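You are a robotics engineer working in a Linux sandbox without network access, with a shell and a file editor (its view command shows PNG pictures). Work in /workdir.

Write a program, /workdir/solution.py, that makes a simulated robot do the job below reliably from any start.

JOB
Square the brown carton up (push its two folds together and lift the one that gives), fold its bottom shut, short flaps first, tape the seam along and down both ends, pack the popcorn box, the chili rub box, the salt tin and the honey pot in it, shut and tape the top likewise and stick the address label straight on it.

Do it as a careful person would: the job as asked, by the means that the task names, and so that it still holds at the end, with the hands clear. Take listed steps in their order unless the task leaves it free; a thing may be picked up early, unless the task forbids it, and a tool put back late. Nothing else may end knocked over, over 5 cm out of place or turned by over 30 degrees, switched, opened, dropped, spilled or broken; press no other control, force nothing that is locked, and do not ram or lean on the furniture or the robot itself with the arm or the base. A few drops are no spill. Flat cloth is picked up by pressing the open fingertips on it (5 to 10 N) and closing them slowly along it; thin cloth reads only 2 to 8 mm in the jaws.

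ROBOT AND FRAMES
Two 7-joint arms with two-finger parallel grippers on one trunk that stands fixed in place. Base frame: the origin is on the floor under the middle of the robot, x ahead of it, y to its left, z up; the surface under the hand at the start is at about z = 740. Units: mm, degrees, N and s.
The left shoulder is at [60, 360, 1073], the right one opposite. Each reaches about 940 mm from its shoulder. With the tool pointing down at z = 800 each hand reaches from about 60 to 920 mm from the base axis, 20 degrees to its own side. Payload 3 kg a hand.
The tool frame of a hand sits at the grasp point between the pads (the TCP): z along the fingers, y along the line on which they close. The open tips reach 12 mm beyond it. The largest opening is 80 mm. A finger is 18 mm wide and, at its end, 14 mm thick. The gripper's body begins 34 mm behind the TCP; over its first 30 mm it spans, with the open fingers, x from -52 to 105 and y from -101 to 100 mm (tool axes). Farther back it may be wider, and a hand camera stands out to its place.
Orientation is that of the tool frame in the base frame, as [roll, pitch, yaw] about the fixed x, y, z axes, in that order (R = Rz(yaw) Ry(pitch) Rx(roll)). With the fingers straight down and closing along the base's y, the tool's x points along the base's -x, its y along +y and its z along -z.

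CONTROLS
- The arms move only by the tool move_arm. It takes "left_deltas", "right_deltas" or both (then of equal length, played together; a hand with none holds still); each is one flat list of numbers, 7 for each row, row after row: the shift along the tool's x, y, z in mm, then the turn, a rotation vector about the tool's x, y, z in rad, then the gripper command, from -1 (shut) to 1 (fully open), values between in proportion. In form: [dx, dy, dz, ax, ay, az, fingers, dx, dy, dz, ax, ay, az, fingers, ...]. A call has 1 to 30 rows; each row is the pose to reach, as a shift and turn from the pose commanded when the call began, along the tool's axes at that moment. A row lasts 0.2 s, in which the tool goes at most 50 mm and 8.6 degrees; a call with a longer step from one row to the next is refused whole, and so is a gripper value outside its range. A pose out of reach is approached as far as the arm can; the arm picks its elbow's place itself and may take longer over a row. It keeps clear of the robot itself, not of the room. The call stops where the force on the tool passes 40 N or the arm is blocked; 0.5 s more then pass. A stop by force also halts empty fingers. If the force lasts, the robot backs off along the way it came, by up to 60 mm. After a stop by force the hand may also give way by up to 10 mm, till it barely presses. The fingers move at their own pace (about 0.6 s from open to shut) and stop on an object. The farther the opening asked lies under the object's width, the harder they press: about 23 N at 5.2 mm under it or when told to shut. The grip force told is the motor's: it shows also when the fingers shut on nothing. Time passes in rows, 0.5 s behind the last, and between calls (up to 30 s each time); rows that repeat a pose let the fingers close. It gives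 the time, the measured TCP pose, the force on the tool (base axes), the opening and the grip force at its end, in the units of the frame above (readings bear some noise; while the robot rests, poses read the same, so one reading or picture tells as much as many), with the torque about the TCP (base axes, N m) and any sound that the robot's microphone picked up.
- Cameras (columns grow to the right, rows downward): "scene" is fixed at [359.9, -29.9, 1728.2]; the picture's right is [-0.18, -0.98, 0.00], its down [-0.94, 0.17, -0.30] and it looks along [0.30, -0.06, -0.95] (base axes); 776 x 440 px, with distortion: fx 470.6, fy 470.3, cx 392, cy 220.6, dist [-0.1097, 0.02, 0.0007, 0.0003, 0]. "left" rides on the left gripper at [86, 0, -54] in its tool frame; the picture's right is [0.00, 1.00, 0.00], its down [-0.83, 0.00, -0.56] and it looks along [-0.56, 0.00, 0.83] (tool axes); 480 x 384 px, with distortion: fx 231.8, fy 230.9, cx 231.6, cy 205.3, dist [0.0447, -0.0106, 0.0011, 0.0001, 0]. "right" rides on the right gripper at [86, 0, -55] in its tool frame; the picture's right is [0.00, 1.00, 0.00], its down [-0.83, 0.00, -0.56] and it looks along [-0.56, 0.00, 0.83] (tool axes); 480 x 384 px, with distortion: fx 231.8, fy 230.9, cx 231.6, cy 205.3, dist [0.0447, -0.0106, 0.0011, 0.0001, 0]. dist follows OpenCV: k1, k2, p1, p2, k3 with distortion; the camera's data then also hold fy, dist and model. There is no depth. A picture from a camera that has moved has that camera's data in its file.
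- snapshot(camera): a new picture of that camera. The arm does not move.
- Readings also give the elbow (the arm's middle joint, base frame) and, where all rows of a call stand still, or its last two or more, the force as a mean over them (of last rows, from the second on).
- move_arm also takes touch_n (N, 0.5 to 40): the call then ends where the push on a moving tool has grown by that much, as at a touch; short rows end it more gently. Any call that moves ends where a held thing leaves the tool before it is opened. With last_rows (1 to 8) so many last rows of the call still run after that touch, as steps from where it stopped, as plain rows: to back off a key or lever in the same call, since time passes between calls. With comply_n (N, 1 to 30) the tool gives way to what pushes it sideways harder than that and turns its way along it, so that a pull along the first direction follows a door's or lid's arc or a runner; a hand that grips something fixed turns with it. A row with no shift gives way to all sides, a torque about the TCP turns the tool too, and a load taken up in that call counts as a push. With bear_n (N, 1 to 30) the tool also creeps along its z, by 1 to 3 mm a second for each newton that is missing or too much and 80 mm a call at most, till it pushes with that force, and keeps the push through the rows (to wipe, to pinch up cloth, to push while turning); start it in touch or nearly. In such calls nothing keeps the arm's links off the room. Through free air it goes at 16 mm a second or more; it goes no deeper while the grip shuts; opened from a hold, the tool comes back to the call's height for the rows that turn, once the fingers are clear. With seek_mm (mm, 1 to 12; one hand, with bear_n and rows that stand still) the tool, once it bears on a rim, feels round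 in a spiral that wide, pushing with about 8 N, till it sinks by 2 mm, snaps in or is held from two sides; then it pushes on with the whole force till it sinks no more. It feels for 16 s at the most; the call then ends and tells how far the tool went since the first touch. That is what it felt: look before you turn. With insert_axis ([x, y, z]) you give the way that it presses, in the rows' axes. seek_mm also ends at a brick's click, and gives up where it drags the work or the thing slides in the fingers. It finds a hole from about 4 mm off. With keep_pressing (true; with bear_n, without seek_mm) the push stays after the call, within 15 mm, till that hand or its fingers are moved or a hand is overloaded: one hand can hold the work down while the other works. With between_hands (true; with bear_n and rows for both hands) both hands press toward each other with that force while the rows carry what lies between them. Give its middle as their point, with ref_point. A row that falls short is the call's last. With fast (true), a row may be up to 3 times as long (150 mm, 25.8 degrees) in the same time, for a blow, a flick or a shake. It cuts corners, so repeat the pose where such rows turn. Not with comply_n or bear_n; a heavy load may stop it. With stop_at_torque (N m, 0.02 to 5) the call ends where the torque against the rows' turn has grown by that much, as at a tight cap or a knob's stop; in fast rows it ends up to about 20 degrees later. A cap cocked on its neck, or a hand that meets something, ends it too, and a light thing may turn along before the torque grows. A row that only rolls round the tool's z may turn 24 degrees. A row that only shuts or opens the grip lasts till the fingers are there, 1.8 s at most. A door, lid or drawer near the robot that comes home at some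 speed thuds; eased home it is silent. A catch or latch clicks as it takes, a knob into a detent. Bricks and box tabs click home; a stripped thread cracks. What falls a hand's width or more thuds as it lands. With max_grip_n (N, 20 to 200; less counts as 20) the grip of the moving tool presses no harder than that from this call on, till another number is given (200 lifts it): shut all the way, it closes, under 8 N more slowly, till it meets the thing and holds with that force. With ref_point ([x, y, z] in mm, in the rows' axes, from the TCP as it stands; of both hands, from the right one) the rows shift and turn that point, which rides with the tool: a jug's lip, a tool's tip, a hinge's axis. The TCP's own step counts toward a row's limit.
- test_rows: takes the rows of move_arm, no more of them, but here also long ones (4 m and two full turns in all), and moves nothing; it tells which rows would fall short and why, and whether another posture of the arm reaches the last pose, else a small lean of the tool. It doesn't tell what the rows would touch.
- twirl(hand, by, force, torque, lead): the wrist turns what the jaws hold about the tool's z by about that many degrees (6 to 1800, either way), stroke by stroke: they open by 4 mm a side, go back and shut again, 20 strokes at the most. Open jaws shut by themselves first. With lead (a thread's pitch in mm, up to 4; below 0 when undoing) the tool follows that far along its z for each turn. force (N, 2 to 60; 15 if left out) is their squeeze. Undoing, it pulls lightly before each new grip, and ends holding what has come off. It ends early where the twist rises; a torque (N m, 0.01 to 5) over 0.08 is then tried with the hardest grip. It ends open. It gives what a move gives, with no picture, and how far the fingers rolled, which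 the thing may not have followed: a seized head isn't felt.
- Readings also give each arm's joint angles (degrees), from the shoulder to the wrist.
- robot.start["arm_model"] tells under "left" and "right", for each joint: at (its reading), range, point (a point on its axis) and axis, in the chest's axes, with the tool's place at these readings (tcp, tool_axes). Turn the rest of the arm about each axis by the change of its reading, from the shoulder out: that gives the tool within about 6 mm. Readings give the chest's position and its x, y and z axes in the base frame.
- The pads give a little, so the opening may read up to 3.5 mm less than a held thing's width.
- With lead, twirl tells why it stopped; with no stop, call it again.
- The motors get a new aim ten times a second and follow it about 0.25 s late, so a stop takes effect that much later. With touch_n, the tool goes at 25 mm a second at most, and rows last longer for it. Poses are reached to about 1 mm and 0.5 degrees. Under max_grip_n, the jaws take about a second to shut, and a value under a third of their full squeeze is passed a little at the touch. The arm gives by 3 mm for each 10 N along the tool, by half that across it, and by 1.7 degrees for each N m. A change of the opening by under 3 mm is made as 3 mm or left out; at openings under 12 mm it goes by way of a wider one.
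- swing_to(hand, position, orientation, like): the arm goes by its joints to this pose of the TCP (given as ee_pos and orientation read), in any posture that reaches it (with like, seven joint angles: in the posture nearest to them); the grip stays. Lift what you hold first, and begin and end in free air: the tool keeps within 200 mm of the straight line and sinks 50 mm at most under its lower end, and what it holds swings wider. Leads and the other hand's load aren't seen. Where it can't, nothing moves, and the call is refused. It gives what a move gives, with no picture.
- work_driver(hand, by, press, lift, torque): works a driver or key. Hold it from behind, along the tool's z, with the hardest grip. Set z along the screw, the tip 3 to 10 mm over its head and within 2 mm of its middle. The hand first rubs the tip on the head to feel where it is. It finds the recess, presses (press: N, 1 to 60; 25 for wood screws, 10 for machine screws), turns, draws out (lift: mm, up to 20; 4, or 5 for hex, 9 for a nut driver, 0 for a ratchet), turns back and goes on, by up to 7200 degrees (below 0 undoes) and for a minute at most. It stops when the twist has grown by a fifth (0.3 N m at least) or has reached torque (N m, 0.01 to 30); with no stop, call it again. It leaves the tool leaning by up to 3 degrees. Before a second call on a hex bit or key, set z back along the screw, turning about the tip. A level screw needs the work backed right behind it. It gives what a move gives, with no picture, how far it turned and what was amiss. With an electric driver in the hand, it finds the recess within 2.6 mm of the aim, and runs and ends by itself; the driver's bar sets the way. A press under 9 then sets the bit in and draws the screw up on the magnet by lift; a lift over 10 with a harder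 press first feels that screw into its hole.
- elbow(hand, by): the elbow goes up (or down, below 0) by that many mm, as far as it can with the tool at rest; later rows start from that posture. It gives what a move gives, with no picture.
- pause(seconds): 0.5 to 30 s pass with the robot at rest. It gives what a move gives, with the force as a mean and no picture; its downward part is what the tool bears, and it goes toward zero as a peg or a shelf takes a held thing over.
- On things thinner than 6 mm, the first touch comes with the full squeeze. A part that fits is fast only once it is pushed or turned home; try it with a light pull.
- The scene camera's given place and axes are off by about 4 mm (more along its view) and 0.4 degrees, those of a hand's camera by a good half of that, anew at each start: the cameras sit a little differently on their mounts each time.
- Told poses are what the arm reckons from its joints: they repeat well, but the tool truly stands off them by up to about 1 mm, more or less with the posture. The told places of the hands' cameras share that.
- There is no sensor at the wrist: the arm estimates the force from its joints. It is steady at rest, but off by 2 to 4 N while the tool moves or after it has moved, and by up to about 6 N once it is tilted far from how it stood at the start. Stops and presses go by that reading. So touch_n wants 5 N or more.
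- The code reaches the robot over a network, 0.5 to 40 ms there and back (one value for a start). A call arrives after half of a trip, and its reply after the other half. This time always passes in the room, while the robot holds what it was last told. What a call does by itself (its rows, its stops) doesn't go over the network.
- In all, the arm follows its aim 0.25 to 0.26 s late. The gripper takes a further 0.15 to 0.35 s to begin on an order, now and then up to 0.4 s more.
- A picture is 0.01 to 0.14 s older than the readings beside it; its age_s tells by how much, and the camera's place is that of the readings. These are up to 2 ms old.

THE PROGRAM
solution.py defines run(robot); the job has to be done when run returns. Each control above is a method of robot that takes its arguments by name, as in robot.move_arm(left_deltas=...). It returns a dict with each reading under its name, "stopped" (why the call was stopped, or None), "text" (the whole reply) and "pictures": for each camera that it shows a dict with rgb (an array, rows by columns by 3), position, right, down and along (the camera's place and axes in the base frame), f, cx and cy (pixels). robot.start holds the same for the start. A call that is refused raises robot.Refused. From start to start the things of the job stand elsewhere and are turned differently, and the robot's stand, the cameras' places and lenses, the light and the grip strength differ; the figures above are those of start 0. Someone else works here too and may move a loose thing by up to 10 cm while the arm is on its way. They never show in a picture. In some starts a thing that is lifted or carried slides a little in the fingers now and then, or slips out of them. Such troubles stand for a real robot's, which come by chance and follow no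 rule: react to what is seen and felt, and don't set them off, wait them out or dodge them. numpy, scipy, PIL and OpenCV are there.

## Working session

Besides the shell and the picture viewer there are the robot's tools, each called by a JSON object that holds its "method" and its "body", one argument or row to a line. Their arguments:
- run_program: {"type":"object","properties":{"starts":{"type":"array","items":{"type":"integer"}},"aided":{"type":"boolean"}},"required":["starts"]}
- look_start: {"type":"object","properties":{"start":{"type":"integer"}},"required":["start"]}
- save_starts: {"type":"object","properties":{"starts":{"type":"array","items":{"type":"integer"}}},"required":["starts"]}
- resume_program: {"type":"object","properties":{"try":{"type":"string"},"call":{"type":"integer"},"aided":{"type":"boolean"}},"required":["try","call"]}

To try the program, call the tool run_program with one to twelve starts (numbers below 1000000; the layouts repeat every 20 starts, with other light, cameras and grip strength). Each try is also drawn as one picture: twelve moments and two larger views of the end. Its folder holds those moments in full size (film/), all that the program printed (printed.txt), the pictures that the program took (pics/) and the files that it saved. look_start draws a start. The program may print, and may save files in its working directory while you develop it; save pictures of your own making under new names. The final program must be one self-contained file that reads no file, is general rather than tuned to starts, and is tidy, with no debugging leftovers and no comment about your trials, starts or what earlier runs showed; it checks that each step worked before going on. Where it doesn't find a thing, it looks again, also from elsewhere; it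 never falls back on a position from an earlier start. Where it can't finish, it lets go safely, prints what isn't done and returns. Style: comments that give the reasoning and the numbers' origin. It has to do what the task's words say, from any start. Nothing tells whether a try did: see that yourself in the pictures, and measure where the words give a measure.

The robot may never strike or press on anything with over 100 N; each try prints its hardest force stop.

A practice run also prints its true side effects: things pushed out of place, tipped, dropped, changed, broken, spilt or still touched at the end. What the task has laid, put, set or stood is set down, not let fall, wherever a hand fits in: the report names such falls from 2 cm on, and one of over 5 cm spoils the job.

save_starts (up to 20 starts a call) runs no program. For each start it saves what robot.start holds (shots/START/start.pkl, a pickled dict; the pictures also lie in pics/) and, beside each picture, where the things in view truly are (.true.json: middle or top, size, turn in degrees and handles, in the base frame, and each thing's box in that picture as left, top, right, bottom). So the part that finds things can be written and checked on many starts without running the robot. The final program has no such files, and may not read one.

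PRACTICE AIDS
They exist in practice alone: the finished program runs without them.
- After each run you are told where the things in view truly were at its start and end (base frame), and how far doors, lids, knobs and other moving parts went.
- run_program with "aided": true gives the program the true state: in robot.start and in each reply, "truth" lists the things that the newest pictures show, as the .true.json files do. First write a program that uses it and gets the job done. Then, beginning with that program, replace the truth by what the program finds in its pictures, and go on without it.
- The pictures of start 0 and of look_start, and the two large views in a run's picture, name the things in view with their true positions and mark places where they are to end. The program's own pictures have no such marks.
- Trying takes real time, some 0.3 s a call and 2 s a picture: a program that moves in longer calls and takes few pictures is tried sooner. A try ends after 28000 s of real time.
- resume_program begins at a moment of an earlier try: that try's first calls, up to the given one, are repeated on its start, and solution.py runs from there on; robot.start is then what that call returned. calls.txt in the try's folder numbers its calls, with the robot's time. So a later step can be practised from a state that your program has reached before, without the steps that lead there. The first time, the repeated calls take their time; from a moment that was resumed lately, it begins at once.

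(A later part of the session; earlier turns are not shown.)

```bash
cd /workdir; sed -n 381,760p src/c_job.py
```

```text
        arms.go({hand: (point(FLIP_AT, 1040) + 230 * side, leaning(-X, 0)) for hand, side in sides(Y)})

    def pull_box(self, goal, heading):
        """Slides the carton by an upright flap: the right one or, if that hangs out, the near one."""
        arms, box = self.arms, self.box
        side, distance = (-90, 77) if box.long_flaps[1] > -25 else (180, 112)

        def hand(k, up=0):
            outward = box.heading + (heading - box.heading) * k + side
            centre = point(box.centre + (goal - box.centre) * k, box.rim + 60 + up)
            return {"right": (centre + distance * level(outward), leaning(level(outward - 90), 0))}

        arms.go({"left": (arms.aim["left"][0] + 120 * Y, arms.aim["left"][1]), **hand(0, 90)}, jaws={"right": 80})
        arms.go(hand(0), step=20)
        check(1 < arms.grip("right", 0) < 7, "the flap is not in the jaws")
        arms.go(*[hand(k / 12) for k in range(1, 13)])
        self.box = box._replace(centre=goal, heading=heading)
        arms.grip("right", 60)
        arms.go(hand(1, 90))

    # ------------------------------------------------------------------ taping
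    # The roller touches an end wall at along = 122 either way, and the top at up = 12. Each leg of
    # tape goes 50 down its end, nearly half the wall, as the leaflet shows.
    def stick_tape(self, seam):
        """Rolls the tape's end on the far wall. Pushed across its handle the gun pries the jaws
        open at about 5 N, so this goes by depth, not by force; tape that sticks is heard to unwind."""
        arms, gun = self.arms, seam.gun

        def carried(where, tail, pitch):
            return {"right": placed(ROLLER, np.array(where, float), reaching(tail, pitch))}

        # The gun is stood on its head close above the table, over free ground.
        arms.go(carried((720, -700, GUN_CARRIED), 150, 0), carried((600, -560, 800), 120, 50),
                carried((560, -420, 810), 100, 90))
        seam.sag = self.sight.gun_sag()
        arms.go(gun(-146, -47, 6, 125), gun(-143, -47, -4), step=35)
        for wall in (-112, -107):
            arms.go(gun(-135, -47, -10), gun(-126, -47, -10), step=6)
            arms.sounds.clear()
            arms.go(gun(wall, -47, -10), gun(wall, -20, -10), step=3)
            if "rip" in arms.sounds:
                break
            arms.go(gun(-135, -20, -10), step=6)
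        check("rip" in arms.sounds, "the tape does not stick to the carton's end")
        # A roller that is pressed into a corner jams, so it goes round with a few mm to spare.
        arms.go(gun(-119, -5, -10), gun(-123, 5, -10), gun(-121, 14, -10), gun(-113, 20, -5), rows=3)

    def run_tape(self, seam):
        """Rolls along the top with 7 N or more. Once the tape holds the flaps, at the middle, the
        left hand gets out of the gun's way and goes on holding the carton from the side."""
        arms, gun = self.arms, seam.gun
        press = arms.feel(lambda up: gun(-104, up, 0), (22, 18, 15, 12, 9, 7, 5, 3), lambda: arms.force("right")[2], 7)
        check(press is not None, "the roller does not meet the carton's top")
        seam.roller[0] -= max(0, press - 9)  # an early touch tells how far the gun has slid out of the jaws
        press = min(press, 9)
        arms.go(gun(8, press, 0), step=6)
        self.box = self.box._replace(long_flaps=(90, 90))
        arms.go(seam.hold_both(85, 20), step=6)
        arms.go(seam.hold_both(150, 100), seam.hold_side(80, 60), seam.hold_side(25))
        held = arms.feel(seam.hold_side, (15, -6, -9, -11, -13, -15, -17), lambda: arms.force("left")[2], 16)
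        check(held is not None, "the left hand does not meet the carton's top")
        arms.go(*[gun(along, press + up, tilt) for along, up, tilt in (
            (40, 0, 5), (60, 0, 10), (80, 2, 10), (100, 3, 10), (112, 4, 15), (122, 4, 15))],
            gun(132, 6, 30), gun(134, -5, 55), gun(128, -10, 62), rows=3)

    def cut_tape(self, seam):
        """Rolls down the near end and tips the gun back till its blade, which meets the wall at a
        tilt of about 40, is heard to cut. If it has not, it does as the gun is drawn off."""
        arms, gun = self.arms, seam.gun
        arms.sounds.clear()
        arms.go(gun(118, -10, 62), gun(118, -51, 62), step=4)
        stuck = "rip" in arms.sounds
        arms.sounds.clear()
        for along, tilt in ((120, 56), (122, 50), (124, 44), (125, 40), (126, 36)):
            arms.go(gun(along, -51, tilt), step=4, turn=3)
            if "snap" in arms.sounds:
                break
        arms.go(gun(145, -51, tilt), gun(180, -40, 30), step=5)
        arms.go(gun(170, 90, 10))
        check(stuck, "the tape has not gone down the near end")
        check("snap" in arms.sounds, "the tape is not cut")

    def tape_seam(self, gun_to):
        """The left hand holds flaps and carton down with 20 N against the roller's push and the tape's pull."""
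        arms, seam = self.arms, Seam(self.box)
        arms.go(seam.hold_both(85, 130))
        arms.go(seam.hold_both(85, 56), step=20)
        held = arms.feel(partial(seam.hold_both, 85), (50, *range(-9, -22, -2)), lambda: arms.force("left")[2], 20)
        check(held is not None, "the flaps are not under the left hand")
        self.take_gun()
        self.stick_tape(seam)
        self.run_tape(seam)
        self.cut_tape(seam)
        self.taped = True
        arms.go({"right": (np.array([520.0, -450.0, 1150.0]), frame(seam.left, Z)), **seam.hold_side(120)})
        arms.go(GUN_HIGH)
        self.lay_gun(gun_to)

    # ------------------------------------------------------------------ packing
    def see_good(self, name):
        """The search takes in the board, all within 100 of it, and the way to the carton."""
        self.arms.go(RIGHT_ASIDE)
        return self.see_thing("left", (np.array([705.0, 5.0, 990.0]), reaching(0, 15)),
                              lambda views, expected: self.sight.good(views, name, expected, 200),
                              Thing(np.array([755.0, 60.0]), 0.0))

    def take_good(self, name, far):
        """Looks again from close by and once more before the jaws shut, as it may be moved meanwhile."""
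        arms, how = self.arms, PACKING[name]

        def at(lying, up):
            away = lying.xy - LEFT_SHOULDER
            # The wrist turns from -55 to 125. A can is taken along the arm's line, or after a miss askew.
            yaw = (lying.yaw + 55) % 180 - 55
            if lying.good.form == "can":
                yaw = np.degrees(np.arctan2(away[1], away[0])) + (0, 40, -15)[self.missed_grips % 3]
            offset = min(how.grip_offset, lying.good.depth / 2 - 12)
            lean = max(how.pick_lean, (np.linalg.norm(away) - 785) / 4.2)  # each degree reaches 4.2 mm farther
            height = lying.floor + lying.good.height - how.grip_depth + up
            return {"left": (point(lying.xy, height) + offset * level(yaw), reaching(yaw, lean))}

        arms.go(at(far, 170), at(far, 75))
        lying = self.sight.good(self.views + [self.sight.view("left")], name, far, 24)
        check(lying, f"the {name} is no longer under the hand")
        arms.go(at(lying, 36), step=12)
        arms.go(at(lying, 0), step=5, touch_n=8)
        down = arms.pose("left")[0][2] < at(lying, 7)["left"][0][2]
        self.missed_grips += not down
        check(down, f"the fingers have met something at the {name}")
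        check(self.sight.still_there([self.sight.view("left")], lying), f"the {name} is not between the fingers")
        check(abs(arms.grip("left", 0) - lying.good.width + 1) < 4, f"the {name} is not in the jaws")
        self.good_held, self.missed_grips = at(lying, 0), 0
        arms.shift(left=(990 - arms.aim["left"][0][2]) * Z)
        return lying.good

    def stow_good(self, name, good):
        """Over the short flaps, which stand 920 high, and down till it is felt to rest. If it meets
        something on the way, it is tried again a little to the left."""
        arms, box, how = self.arms, self.box, PACKING[name]

        def in_box(underside, nudge=0):
            across = level(box.heading - 90) * (how.across + nudge)
            return {"left": (point(box.centre, underside + good.height - how.grip_depth) + across,
                             reaching(box.heading - 90, how.place_lean))}

        arms.go(in_box(955))
        for nudge in (0, -4):
            arms.go(in_box(box.rim + 22, nudge), step=15)
            if not arms.go(in_box(how.floor + 18, nudge), step=5, touch_n=8):
                check(arms.go(in_box(TABLE, nudge), step=2, touch_n=6), f"the {name} finds no rest in the carton")
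                break
        check(arms.pose("left")[0][2] + how.grip_depth < box.rim + 2, f"the {name} stands out of the carton")
        arms.grip("left", min(80, good.width + 16))
        self.good_held = None
        arms.go(in_box(955, nudge), step=20)

    def return_good(self):
        arms, (where, axes) = self.arms, self.good_held["left"]
        arms.shift(left=max(0, 990 - arms.aim["left"][0][2]) * Z)
        arms.go({"left": (point(where, 990), axes)}, {"left": (where + 20 * Z, axes)}, step=30)
        arms.go({"left": (where - 4 * Z, axes)}, step=2, touch_n=6)

    # ------------------------------------------------------------------ the label
    def carry_label(self):
        """The label, 114 by 76, juts out of its feeder toward the robot. It is taken by that end,
        peeled off upward and laid, free end first, on the left flap from the seam to the edge."""
        arms, box = self.arms, self.box
        arms.go(RIGHT_ASIDE)
        label = self.see_thing("left", (np.array([540.0, 110.0, 1010.0]), leaning(Y, 0)),
                               lambda views, expected: self.sight.label(views, expected, FEEDER),
                               Thing(np.array([530.0, 50.0]), 0.0))
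        check(label, "the label is not to be seen")
        slant = turned(Y, -max(0, -8 - label.yaw))  # the wrist comes no farther round than to -8 degrees

        def hand(origin, heading, along, up, tilt):
            """The fingers point along the heading, `tilt` below level, one over the other."""
            ahead = level(heading)
            axes = frame(ahead * cs(tilt) - Z * sn(tilt), level(heading + 90))
            return {"left": placed(TIP, origin + ahead * along + Z * up, axes @ slant.T)}

        end = point(label.xy, FEEDER) - 57 * level(label.yaw)
        arms.grip("left", 32)
        arms.swing("left", hand(end, label.yaw, -20, 140, 28)["left"], [50, 23, 0, 142, -125, 50, 75])
        arms.go(hand(end, label.yaw, -30, 50, 28))
        arms.go(hand(end, label.yaw, -22, 18, 28), step=15)
        arms.go(hand(end, label.yaw, 13, 7, 28), step=6)
        arms.grip("left", 0)
        arms.go(*[hand(end, label.yaw, *at, 28) for at in ((15, 15), (20, 35), (26, 60), (28, 90), (28, 150))], rows=4)
        # Its free end now hangs about 71 ahead of the tips and 70 below them, and sticks where it lands.
        spot = point(box.centre, box.rim + 2) + 36 * level(box.heading + 90)
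        arms.go(hand(spot, box.heading, -14, 130, 28))
        arms.go(*[hand(spot, box.heading, *at) for at in ((-14, 78, 28), (-14, 68, 28), (-26, 54, 32), (-34, 40, 38),
                                                          (-39, 30, 42), (-39, 22, 45))], step=4)
        # The lower finger is drawn out from under the glue along its own length.
        arms.grip("left", 16)
        self.label_carried = True
        arms.go(*[hand(spot, box.heading, along, up, 45) for along, up in ((-48, 25), (-58, 32), (-70, 42))], step=3)
        arms.go(hand(spot, box.heading, -90, 70, 45), hand(spot, box.heading, -90, 180, 45))
        arms.swing("left", *REST["left"])

    def see_label(self):
        box = self.see_box()
        return self.sight.label(self.views, Thing(box.centre, box.heading), box.rim + 2)

    def press_label(self, label):
        """Dabs it down at six places, with two fingers and 7 N."""
        arms, top, across = self.arms, point(label.xy, self.box.rim + 2), level(label.yaw + 90)

        def dab(aside, up):
            return {"left": placed(TIP, top + across * aside + Z * up, leaning(across, 0))}

        arms.go({**dab(0, 60), **RIGHT_ASIDE}, jaws={"left": 60})
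        arms.go(dab(0, 12), step=20)
        up = arms.feel(partial(dab, 0), (10, -3, -5, -7, -9), lambda: arms.force("left")[2], 7)
        check(up is not None, "the label is not under the fingers")
        for aside in (22, -22):
            arms.go(dab(0, 10), dab(aside, 10), dab(aside, up), dab(aside, up), dab(aside, 10), step=6)
        arms.go(dab(0, 120))

    # ------------------------------------------------------------------ the steps, each with its check
    # A step goes by the carton's state as last seen, so that it can be repeated after a failure.
    def place_sleeve(self):
        for _ in range(4):
            sleeve = self.see_sleeve()
            if np.linalg.norm(sleeve.fold - SQUARING.fold) < 12 and abs(sleeve.yaw - SQUARING.yaw) < 3.5:
                return
            self.drag_sleeve()
            self.sleeve = SQUARING
        raise Trouble("the flat carton does not follow the fingers")

    def square_up(self):
        if self.sleeve.ring < 8:
            self.place_sleeve()
            self.pop_sleeve()
            check(self.see_sleeve(ring=16).ring >= 8, "the carton has not opened")
        if self.sleeve.ring < 62:
            self.overbend_sleeve()
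            check(self.see_sleeve(ring=80).ring >= 62, "the carton has sprung back")

    def stand_up(self):
        if not self.box:
            self.stand_sleeve()
        self.see_box()

    def bring(self, goal, heading):
        for _ in range(3):
            if self.box.is_at(goal, heading):
                return
            self.pull_box(goal, heading)
            self.see_box()
        check(self.box.is_at(goal, heading), "the carton does not follow the hand")

    def shut_short_flaps(self):
        self.fold_short_flaps()
        check(min(self.see_box(skew=0, short_flaps=(90, 90)).short_flaps) > 83, "the short flaps stand up again")

    def shut_long_flaps(self):
        if min(self.box.long_flaps) < -30:
            self.raise_long_flaps()
            check(min(self.see_box(long_flaps=(0, 0)).long_flaps) > -30, "the long flaps hang out again")
        if max(self.box.long_flaps) < 25:
            self.bring(TAPE_AT, TAPE_HEADING)
        self.fold_long_flaps()
        check(min(self.see_box(long_flaps=(48, 48)).long_flaps) > 35, "the long flaps stand up again")

    def tape(self):
        if not self.taped:
            self.move_gun(GUN_REST)
            self.tape_seam(GUN_REST if self.box.bottom_up else self.gun_home)
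        box = self.see_box()
        seam = point(box.centre, box.rim + 2) + np.outer(np.arange(-100, 101, 10), level(box.heading))
        self.taped = np.any([view.shows("orange", seam) for view in self.views], axis=0).mean() > 0.8
        check(self.taped, "there is no tape along the seam")

    def turn_over(self):
        if self.box.bottom_up:
            self.flip_box()
        self.see_box()

    def open_wide(self):
        self.bring(PACK_AT, FOLD_HEADING)
        self.splay_long_flaps()
        check(max(self.see_box(long_flaps=(-70, -70)).long_flaps) < -55, "the long flaps stand up again")

    def pack(self, name):
        lying, lost_at = self.see_good(name), self.good_lost_at
        if lost_at is None or self.box.gap(lying.xy if lying else lost_at) > 10:  # else it has slipped into the carton
            if lying and self.box.gap(lying.xy, overhang=75) < 125:  # the hand's body needs that much room
                self.bring(CLEAR_OF_GOODS, FOLD_HEADING)
                lying = self.see_good(name)
            check(lying, f"the {name} is not to be seen")
            good = self.take_good(name, lying)
            if not self.box.is_at(PACK_AT, FOLD_HEADING):
                self.pull_box(PACK_AT, FOLD_HEADING)
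                self.arms.go(RIGHT_ASIDE)
            self.stow_good(name, good)
        self.good_lost_at = None

    def label(self):
        if not self.label_carried:
            self.carry_label()
        label = self.see_label()
        self.label_carried = bool(label)
        check(label, "the label is not on the carton")
        self.press_label(label)
        label = self.see_label()
        check(label and abs(label.yaw - self.box.heading) < 8, "the label does not lie straight")

    # ------------------------------------------------------------------ all of it
    def let_go(self):
        """Sets down what is held, frees both hands and brings them to rest high over the table.
        What has slipped out is to be looked for under the hand."""
        arms = self.arms
        arms.settle()
        slipped = {hand: f"({hand} hand): the held thing left" in arms.now["text"] for hand in HANDS}
        with suppress(Trouble):
            if self.gun_held and not slipped["right"]:
                arms.shift(right=max(0, 1100 - arms.aim["right"][0][2]) * Z)
                arms.go(GUN_HIGH)
                self.lay_gun(GUN_REST)
            if self.good_held and not slipped["left"]:
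                self.return_good()
                self.good_held = None
        if self.gun_held:
            self.gun = Thing(np.minimum(arms.aim["right"][0][:2], (640, -400)), 0.0)
        if self.good_held:
            self.good_lost_at = arms.aim["left"][0][:2]
        self.gun_held, self.good_held = False, None
        with suppress(Trouble):
            arms.go(dict(arms.aim), rows=4, jaws={hand: min(80, arms.width(hand) + 20) for hand in HANDS})
        for hand in HANDS:
            with suppress(Trouble):  # a leaning hand first backs off along its fingers
                fingers = arms.aim[hand][1][:, 2]
                arms.shift(**{hand: 30 * Z if fingers[2] < -0.9 else 10 * Z - 40 * fingers})
        for hand in HANDS:
            with suppress(Trouble):
                arms.shift(**{hand: max(0, 1080 - arms.aim[hand][0][2]) * Z})
        for hand, (pose, like) in REST.items():
            with suppress(Trouble):
                arms.swing(hand, pose, like)

    def steps(self):
        def shut(end):
            return [(f"fold the {end}'s short flaps", self.shut_short_flaps),
                    (f"fold the {end}'s long flaps", self.shut_long_flaps), (f"tape the {end}", self.tape)]

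        return [("lay the tape gun aside", partial(self.move_gun, GUN_REST)),
                ("square the carton up", self.square_up), ("stand it bottom up", self.stand_up), *shut("bottom"),
                ("turn the carton over", self.turn_over), ("open its top wide", self.open_wide),
                *[(f"pack the {name}", partial(self.pack, name)) for name in PACKING],
                ("look at the packed carton", self.see_box), *shut("top"),
                ("put the tape gun back", lambda: self.move_gun(self.gun_home)), ("stick the label on", self.label)]

    def insist(self, name, step):
        """Gives a step five tries, with a fresh look at the carton before each new one."""
        for failures in range(5):
            try:
                if failures:
                    self.see_box() if self.box else self.see_sleeve()
                step()
                return True
            except Trouble as trouble:
                print(f"Trouble as I {name}: {trouble}")
                self.let_go()
        return False

    def run(self):
        steps = self.steps()
        for number, (name, step) in enumerate(steps):
            if not self.insist(name, step):
                print("Not done:", "; ".join(name for name, _ in steps[number:]))
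                return
        print("The carton is packed, taped and labelled.")


def run(robot):
    Job(robot).run()
```

```bash
cd /workdir; cat x_shoot.py devtail.py dev.py t_see.py t_box.py
```

```text
SHOOT=('stow_good',); TRACE=('stick_tape','cut_tape')


# ======================================================================== development only
import sys, pickle, traceback
sys.path.insert(0, '/workdir')
import dev
dev.patch(globals())
_run = run_dev


def run(robot):
    _run(robot)
"""dev harness: truth eyes, logging, data capture"""
import numpy as np, pickle, cv2, traceback, time, os, sys
import kin
C='brown carton'
def hd(a): return np.array([np.cos(np.radians(a)),np.sin(np.radians(a)),0.])
def wrap(a,p=360): return (a+p/2)%p-p/2
def ring(T):
    for k in('left wall','right wall'):
        if f'{C} {k}' in T: return T[f'{C} {k}']['now']
    return 180-T[f'{C} back wall']['now']
def t_sleeve(T):
    th=ring(T)
    if C in T: yaw=T[C]['yaw']; A=np.array(T[C]['centre'])-110*hd(yaw)
    else:
        w=T[f'{C} back wall']; yaw=np.degrees(np.arctan2(-w['axis'][1],-w['axis'][0]))-90; A=np.array(w['centre'])-(110+150*np.cos(np.radians(th)))*hd(yaw)
    return A[:2],yaw,th
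def t_box(T,h0):
    f=T[C]; yaw=f['yaw']; th=ring(T); c=np.array(f['centre'],float)
    w=[T[k] for k in(f'{C} left wall',f'{C} right wall',f'{C} back wall') if k in T][0]
    s=np.sign(np.cross(hd(yaw),np.array(w['centre'])-c)[2]); cen=c+75*hd(yaw+s*th)+1.75*hd(yaw+s*90)
    up=f['centre'][2]>830; h=h0+wrap(yaw-h0,180); same=abs(wrap(yaw-h))<90; e='bottom' if up else 'top'
    g=lambda k: T.get(f'{C} {k} {e} flap',{}).get('now',np.nan)
    sh=(g('right'),g('left')) if same else (g('left'),g('right'))
    lo=(g('back'),g('front')) if (s>0)==same else (g('front'),g('back'))
    return cen[:2],h,s*(th-90),sh,lo,up
def t_gun(T):
    g=T['red tape gun']; y=g['yaw']; return (np.array(g['centre'])-39*hd(y)-18*hd(y+90))[:2],y
def t_thing(T,name):
    g=T[name]; return np.array(g['centre'][:2],float),wrap(g['yaw']+90,180)
def fmt(x):
    if isinstance(x,(tuple,list,np.ndarray)): return '('+','.join(fmt(v) for v in x)+')'
    if isinstance(x,(bool,np.bool_,str)) or x is None: return str(x)
    return f'{x:.1f}'.rstrip('0').rstrip('.')
def flat(t): return np.concatenate([np.ravel(x).astype(float) for x in t])
LOG=[]; TRUTH=os.path.exists('/workdir/use_truth')
def log(*a):
    with open('log.txt','a') as f: print(*a,file=f)
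def patch(G):
    Sight,Arms,Job=G['Sight'],G['Arms'],G['Job']; S={'n':0,'T':{},'calls':0}
    truth_mode=G.get('USE_TRUTH',False)
    def picture(self,camera):
        r=self.robot.snapshot(camera=camera); S['calls']+=1; p=dict(r['pictures'][camera]); p['truth']={t['name']:t for t in r.get('truth') or []}; p['camera']=camera
        p['q']={h:S['job'].arms.joints(h) for h in('left','right')}; p['tool']={h:S['job'].arms.pose(h) for h in('left','right')}
        return p
    def save(kind,pics,**kw):
        P=[]
        for p in pics:
            p=dict(p); p['png']=cv2.imencode('.png',p.pop('rgb')[...,::-1])[1]; P.append({k:v for k,v in p.items() if k in('png','truth','camera','q','tool','position','right','down','along','f','fy','cx','cy','dist')})
        pickle.dump(dict(kind=kind,pics=P,**kw),open(f"d{S['n']:03d}_{kind}.pkl",'wb')); S['n']+=1
    globals()['SAVE']=save
    def merged(self,pics,need):
        T={}
        for p in pics: T.update(p['truth'])
        if need not in T and S['aided']:
            T={**{t['name']:t for t in self.robot.snapshot(camera='scene').get('truth') or []},**T}; S['calls']+=1
        return T
    def wrapf(kind,tf,make,need):
        real=getattr(Sight,kind,None)
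        def f(self,views,*args):
            pics=[v.pic for v in views]
            T=merged(self,pics,need(args)) if truth_mode else {k:v for p in pics for k,v in p['truth'].items()}
            try: t=make(*tf(T,args))
            except (KeyError,IndexError): t=None
            if t is not None and kind=='box':
                e=args[0]; fill=lambda a,b: tuple(y if np.isnan(x) else x for x,y in zip(a,b)); t=t._replace(short_flaps=fill(t.short_flaps,e.short_flaps),long_flaps=fill(t.long_flaps,e.long_flaps))
            save(kind,pics,args=[tuple(a[:2] if kind=='good' else a) if isinstance(a,tuple) else a for a in args],true=None if t is None else tuple(t),T=T)
            if truth_mode: out=t
            else: S['sup']=[]; S['merit']=[]; out=real(self,views,*args)
            log(f"[{S['calls']}] d{S['n']-1} {kind}",args[0] if kind=='good' else '',fmt(out[:3]+(out.good.height,) if out and kind=='good' else out),'' if truth_mode else f'ERR {fmt(flat(out[:2] if kind=="good" else out)[:8]-flat(t)[:8]) if out and t else fmt(t)} s{[round(float(x),2) for x in S["merit"] or S["sup"]]}')
            if kind in('box','sleeve'): log('      q',fmt(S['job'].arms.joints('left').round()),fmt(S['job'].arms.joints('right').round()),'aimerr',[fmt(S['job'].arms.aim[h][0]-S['job'].arms.pose(h)[0]) for h in('left','right')])
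            return out
        setattr(Sight,kind,f)
    Sight.picture=picture
    S['sup']=[]; S['merit']=[]; refine=G['Fit'].refine; thing=Sight.thing
    def refine2(*a): r=refine(*a); S['sup'].append(r[1]); return r
    def thing2(*a): r=thing(*a); S['merit'].append(r[1]); return r
    G['Fit'].refine=refine2; Sight.thing=thing2
    vinit=G['View'].__init__
    def vinit2(self,p): vinit(self,p); self.pic=p
    G['View'].__init__=vinit2
    view=Sight.view
    def view2(self,h):
        had=h in self.mount_error; v=view(self,h)
        if not had and h in self.mount_error: log('   mount',h,fmt(self.mount_error[h])); save('cal',[v.pic])
        return v
    Sight.view=view2
    let_go=Job.let_go
    def let_go2(self):
        log('LET GO',repr(sys.exc_info()[1])[:400])
        if G.get('ABORT'): raise SystemError('abort')
        let_go(self)
    Job.let_go=let_go2
    wrapf('sleeve',lambda T,a:t_sleeve(T),G['Sleeve'],lambda a:C)
    wrapf('box',lambda T,a:t_box(T,a[0].heading),G['Box'],lambda a:C)
    wrapf('gun',lambda T,a:t_gun(T),G['Thing'],lambda a:'red tape gun')
    wrapf('good',lambda T,a:t_thing(T,a[0]),G['Thing'],lambda a:a[0])
    wrapf('label',lambda T,a:t_thing(T,'address label'),G['Thing'],lambda a:'address label')
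    st=Sight.still_there
    def st2(self,views,e):
        name=sys._getframe(1).f_locals['name']; p=views[0].pic; r=st(self,views,e); save('good',[p],args=[name,tuple(e[:2])],true=t_thing(p['truth'],name) if name in p['truth'] else None,T=p['truth'],last=True)
        if not r: log(f"   d{S['n']-1} still",r)
        return r
    sag=Sight.gun_sag
    def sag2(self): r=sag(self); log('   sag',r); return r
    Sight.gun_sag=sag2
    Sight.still_there=st2
    play=Arms.play
    def play2(self,paths,options):
        Q={h:self.joints(h) for h in('left','right')}; w=(999,0,0,0); n=len(next(iter(paths.values())))
        for k in list(range(0,n,2))+[n-1]:
            for h,P in paths.items(): Q[h],_=kin.ik(h,*P[k],Q[h],it=4)
            w=min(w,kin.clear(Q['left'],Q['right'])+(k,))
        fr=[f for f in traceback.extract_stack() if f.filename==G['run'].__code__.co_filename and f.name not in('go','<genexpr>','feel','shift','grip')][-1]; at=f'{fr.name}:{fr.lineno}'
        if w[0]<12: log(f'   CLEAR {w[0]:.0f} L{w[1]} R{w[2]} row {w[3]}/{n} {at}')
        S['calls']+=1
        try: return play(self,paths,options)
        finally:
            t=self.now['text']; extra=[l for l in t.split('\n') if any(w in l.lower() for w in('sound','heard','thud','click','slip','reach','left the')) and 'rip' not in l]
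            snd=' '.join(l[6:].strip() for l in t.split('\n') if l.startswith('heard')); extra=[l[:150] for l in extra if not l.startswith('heard') and not l.startswith('stopped')]
            if self.now['stopped'] or extra: log(f"   [{S['calls']}] {at} STOP",(self.now['stopped'] or '').split(';')[0].replace('stopped in ','').replace('the force on the tool ',''),extra or '',snd)
            elif fr.name in G.get('TRACE',()) or snd.replace('rip','').strip(' ,'): log(f"    . [{S['calls']}] {at} L",fmt(self.force('left')),'R',fmt(self.force('right')),self.width('left'),self.width('right'),snd)
            m=min(kin.margin(h,self.joints(h)) for h in paths)
            if m<2: log(f'   LIMIT {at}',[fmt(self.joints(h).round()) for h in paths])
    Arms.play=play2
    for nm in('wait','swing'):
        def mk(f):
            def g(self,*a,**k): S['calls']+=1; return f(self,*a,**k)
            return g
        setattr(Arms,nm,mk(getattr(Arms,nm)))
    feel=Arms.feel
    def feel2(self,station,depths,push,enough):
        vals=[]
        def p(): vals.append(push()); return vals[-1]
        d=feel(self,station,depths,p,enough); log('   feel',sys._getframe(1).f_code.co_name,d,fmt(np.array(vals[1:])-vals[0])); return d
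    Arms.feel=feel2
    def mark(self,tag):
        a=self.arms; log(f"   [{S['calls']}] {tag} L",fmt(a.force('left')),'R',fmt(a.force('right')),'w',a.width('left'),a.width('right'))
        if tag in G.get('SHOOT',()):
            pics=[self.sight.picture(h) for h in('left','right')]; T={k:v for p in pics for k,v in p['truth'].items()}; save('mark',pics,tag=tag,T=T)
            for h,names in(('right',('red tape gun',)),('left',('address label','popcorn box','chili rub box','salt tin','honey pot'))):
                p,R=a.pose(h)
                for n in names:
                    if n in T and np.linalg.norm(T[n]['centre']-p)<70: log('      in hand',n,fmt(R.T@(T[n]['centre']-p)),T[n].get('yaw'),T[n].get('tilt'))
    def after(nm):
        f=getattr(Job,nm)
        def g(self,*a): r=f(self,*a); mark(self,nm); return r
        setattr(Job,nm,g)
    for nm in G.get('SHOOT',()): after(nm)
    init=Job.__init__
    def init2(self,robot):
        S['job']=self; S['aided']='truth' in robot.start; S['calls']=G.get('CALL0',0)
        if 'left_ee_pos' not in robot.start: robot.start=robot.pause(seconds=0.5); S['calls']+=1
        init(self,robot)
    Job.__init__=init2
    run0=G['run']
    def run(robot):
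        t0=time.time()
        try: (G.get('experiment') or run0)(robot)
        except Exception as e:
            log('EXC',repr(e),[f'{f.name}:{f.lineno}' for f in traceback.extract_tb(e.__traceback__)][2:]); print('EXC',repr(e)[:200],[f'{f.name}:{f.lineno}' for f in traceback.extract_tb(e.__traceback__)][2:4])
        log('real',round(time.time()-t0),'cpu',round(time.process_time()))
    run.__code__=run.__code__.replace(co_filename=run0.__code__.co_filename) if False else run.__code__
    G['run_dev']=run
from vt import *
import sys,glob,re
from dev import fmt
class FA:
    def pose(s,h): return s.p['tool'][h]
    def width(s,h): return 80
class FR:
    def __init__(s,a): s.a=a
    def snapshot(s,camera): return {'pictures':{camera:s.a.p}}
_r=Fit.refine; LAST={}
def _r2(*a): r=_r(*a); LAST['sup']=r[1]; Sight.support=r[1]; return r
Fit.refine=_r2
_vi=View.__init__
def _vi2(s,p):
    _vi(s,p); K=np.array([[p["f"],0,p["cx"]],[0,p["fy"],p["cy"]],[0,0,1]]); s.rgb=cv2.undistort(np.asarray(p['rgb'],np.float32),K,np.array(p['dist'],float))
View.__init__=_vi2
def sight(run):
    a=FA(); S=Sight(FR(a),a); cal=sorted(glob.glob(run+'/d*_cal.pkl'))
    P=[dd.load(f)['pics'][0] for f in cal] if cal else start(int(run.split('start')[1])).values()
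    for p in P: a.p=p; S.view(p['camera'])
    return S
def views(S,pics):
    V=[]
    for p in pics: S.arms.p=p; V.append(S.view(p['camera']))
    return V
def flat(t): return np.concatenate([np.ravel(x).astype(float) for x in t])
def one(S,d,jit=None):
    V=views(S,d['pics']); k=d['kind']; a=d['args']; j=np.zeros(3) if jit is None else jit
    if k=='sleeve': e=Sleeve(*a[0]); out=S.sleeve(V,e._replace(fold=e.fold+j[:2],yaw=e.yaw+j[2]))
    elif k=='box': e=Box(*a[0]); out=S.box(V,e._replace(centre=e.centre+j[:2],heading=e.heading+j[2]))
    elif k=='gun': e=Thing(*a[0]); out=S.gun(V,Thing(e.xy+j[:2],e.yaw+j[2]))
    elif k=='good' and d.get('last'): e=Thing(*a[1]); g=GOODS[a[0]]; out=S.thing(V,good_shape(g),g.colour,e,60,0,0.3)
    elif k=='good': e=Thing(*(a[1] or (np.array([755.,85]),0))); out=S.good(V,a[0],Thing(e.xy+j[:2],e.yaw+j[2]))
    elif k=='label': e=Thing(*(a[0] if a else (np.array([530.,50]),0))); out=S.label(V,Thing(e.xy+j[:2],e.yaw+j[2]),a[1] if a else 815)
    return out,V
if __name__=='__main__':
    rng=np.random.default_rng(0); J=float(sys.argv[1]); kinds=sys.argv[2].split(',')
    for r in sys.argv[3:]:
      for run in sorted(glob.glob(f'runs/{r}*')):
        S=sight(run); print(run,{h:e.round(1).tolist() for h,e in S.mount_error.items()})
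        for f in sorted(glob.glob(run+'/d*.pkl')):
            d=dd.load(f)
            if d['kind'] not in kinds and not(kinds==['all'] and d['kind'] not in('mark','cal','hand')): continue
            a=rng.uniform(0,360); t=time.time(); out,V=one(S,d,np.array([J*cs(a),J*sn(a),rng.uniform(-.15,.15)*J])); t=time.time()-t
            err=np.array([np.nan]) if out is None else flat(out)-flat(d['true']) if d['true'] is not None else flat(out)
            print(' ',f[-15:-4].split('/')[-1],fmt(err[:8]),f'sup {S.support:.2f}',f'paint {S.paint:.2f}' if d['kind'] in('gun','good','label') else '',f'{t:.1f}s','' if d['true'] is not None else 'NOTRUTH')
from t_see import *
from multiprocessing import Pool
def job(run):
    S=sight(run); R=[]; rng=np.random.default_rng(1)
    for f in sorted(glob.glob(run+'/d*_box.pkl')+glob.glob(run+'/d*_sleeve.pkl')):
        d=dd.load(f)
        if d['true'] is None: continue
        a=rng.uniform(0,360); t=time.time(); out,V=one(S,d,np.array([J*cs(a),J*sn(a),rng.uniform(-.15,.15)*J])); t=time.time()-t
        e=np.full(8,np.nan)
        if out is not None: x=(flat(out)-flat(d['true']))[:8]; e[:len(x)]=x
        R.append((f,e,S.support,t,d['kind']))
    return R
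J=float(sys.argv[1])
runs=[r for p in sys.argv[2:] for r in sorted(glob.glob(f'runs/{p}*'))]
R=[x for r in map(job,runs) for x in r]
for f,e,s,t,k in R:
    lim=np.array([4,4,1.5,3,12,12,8,8])
    if np.isnan(e[0]) or (abs(np.nan_to_num(e))>lim).any(): print(f,fmt(e),round(s,2))
for k in('box','sleeve'):
    E=np.array([r[1] for r in R if r[4]==k]); print(k,len(E),'rms',fmt(np.sqrt(np.nanmean(np.clip(E,-8,8)**2,0))[:8 if k=='box' else 4]),'t',np.mean([r[3] for r in R]).round(1),'min sup',min(r[2] for r in R if r[4]==k).round(2))
```

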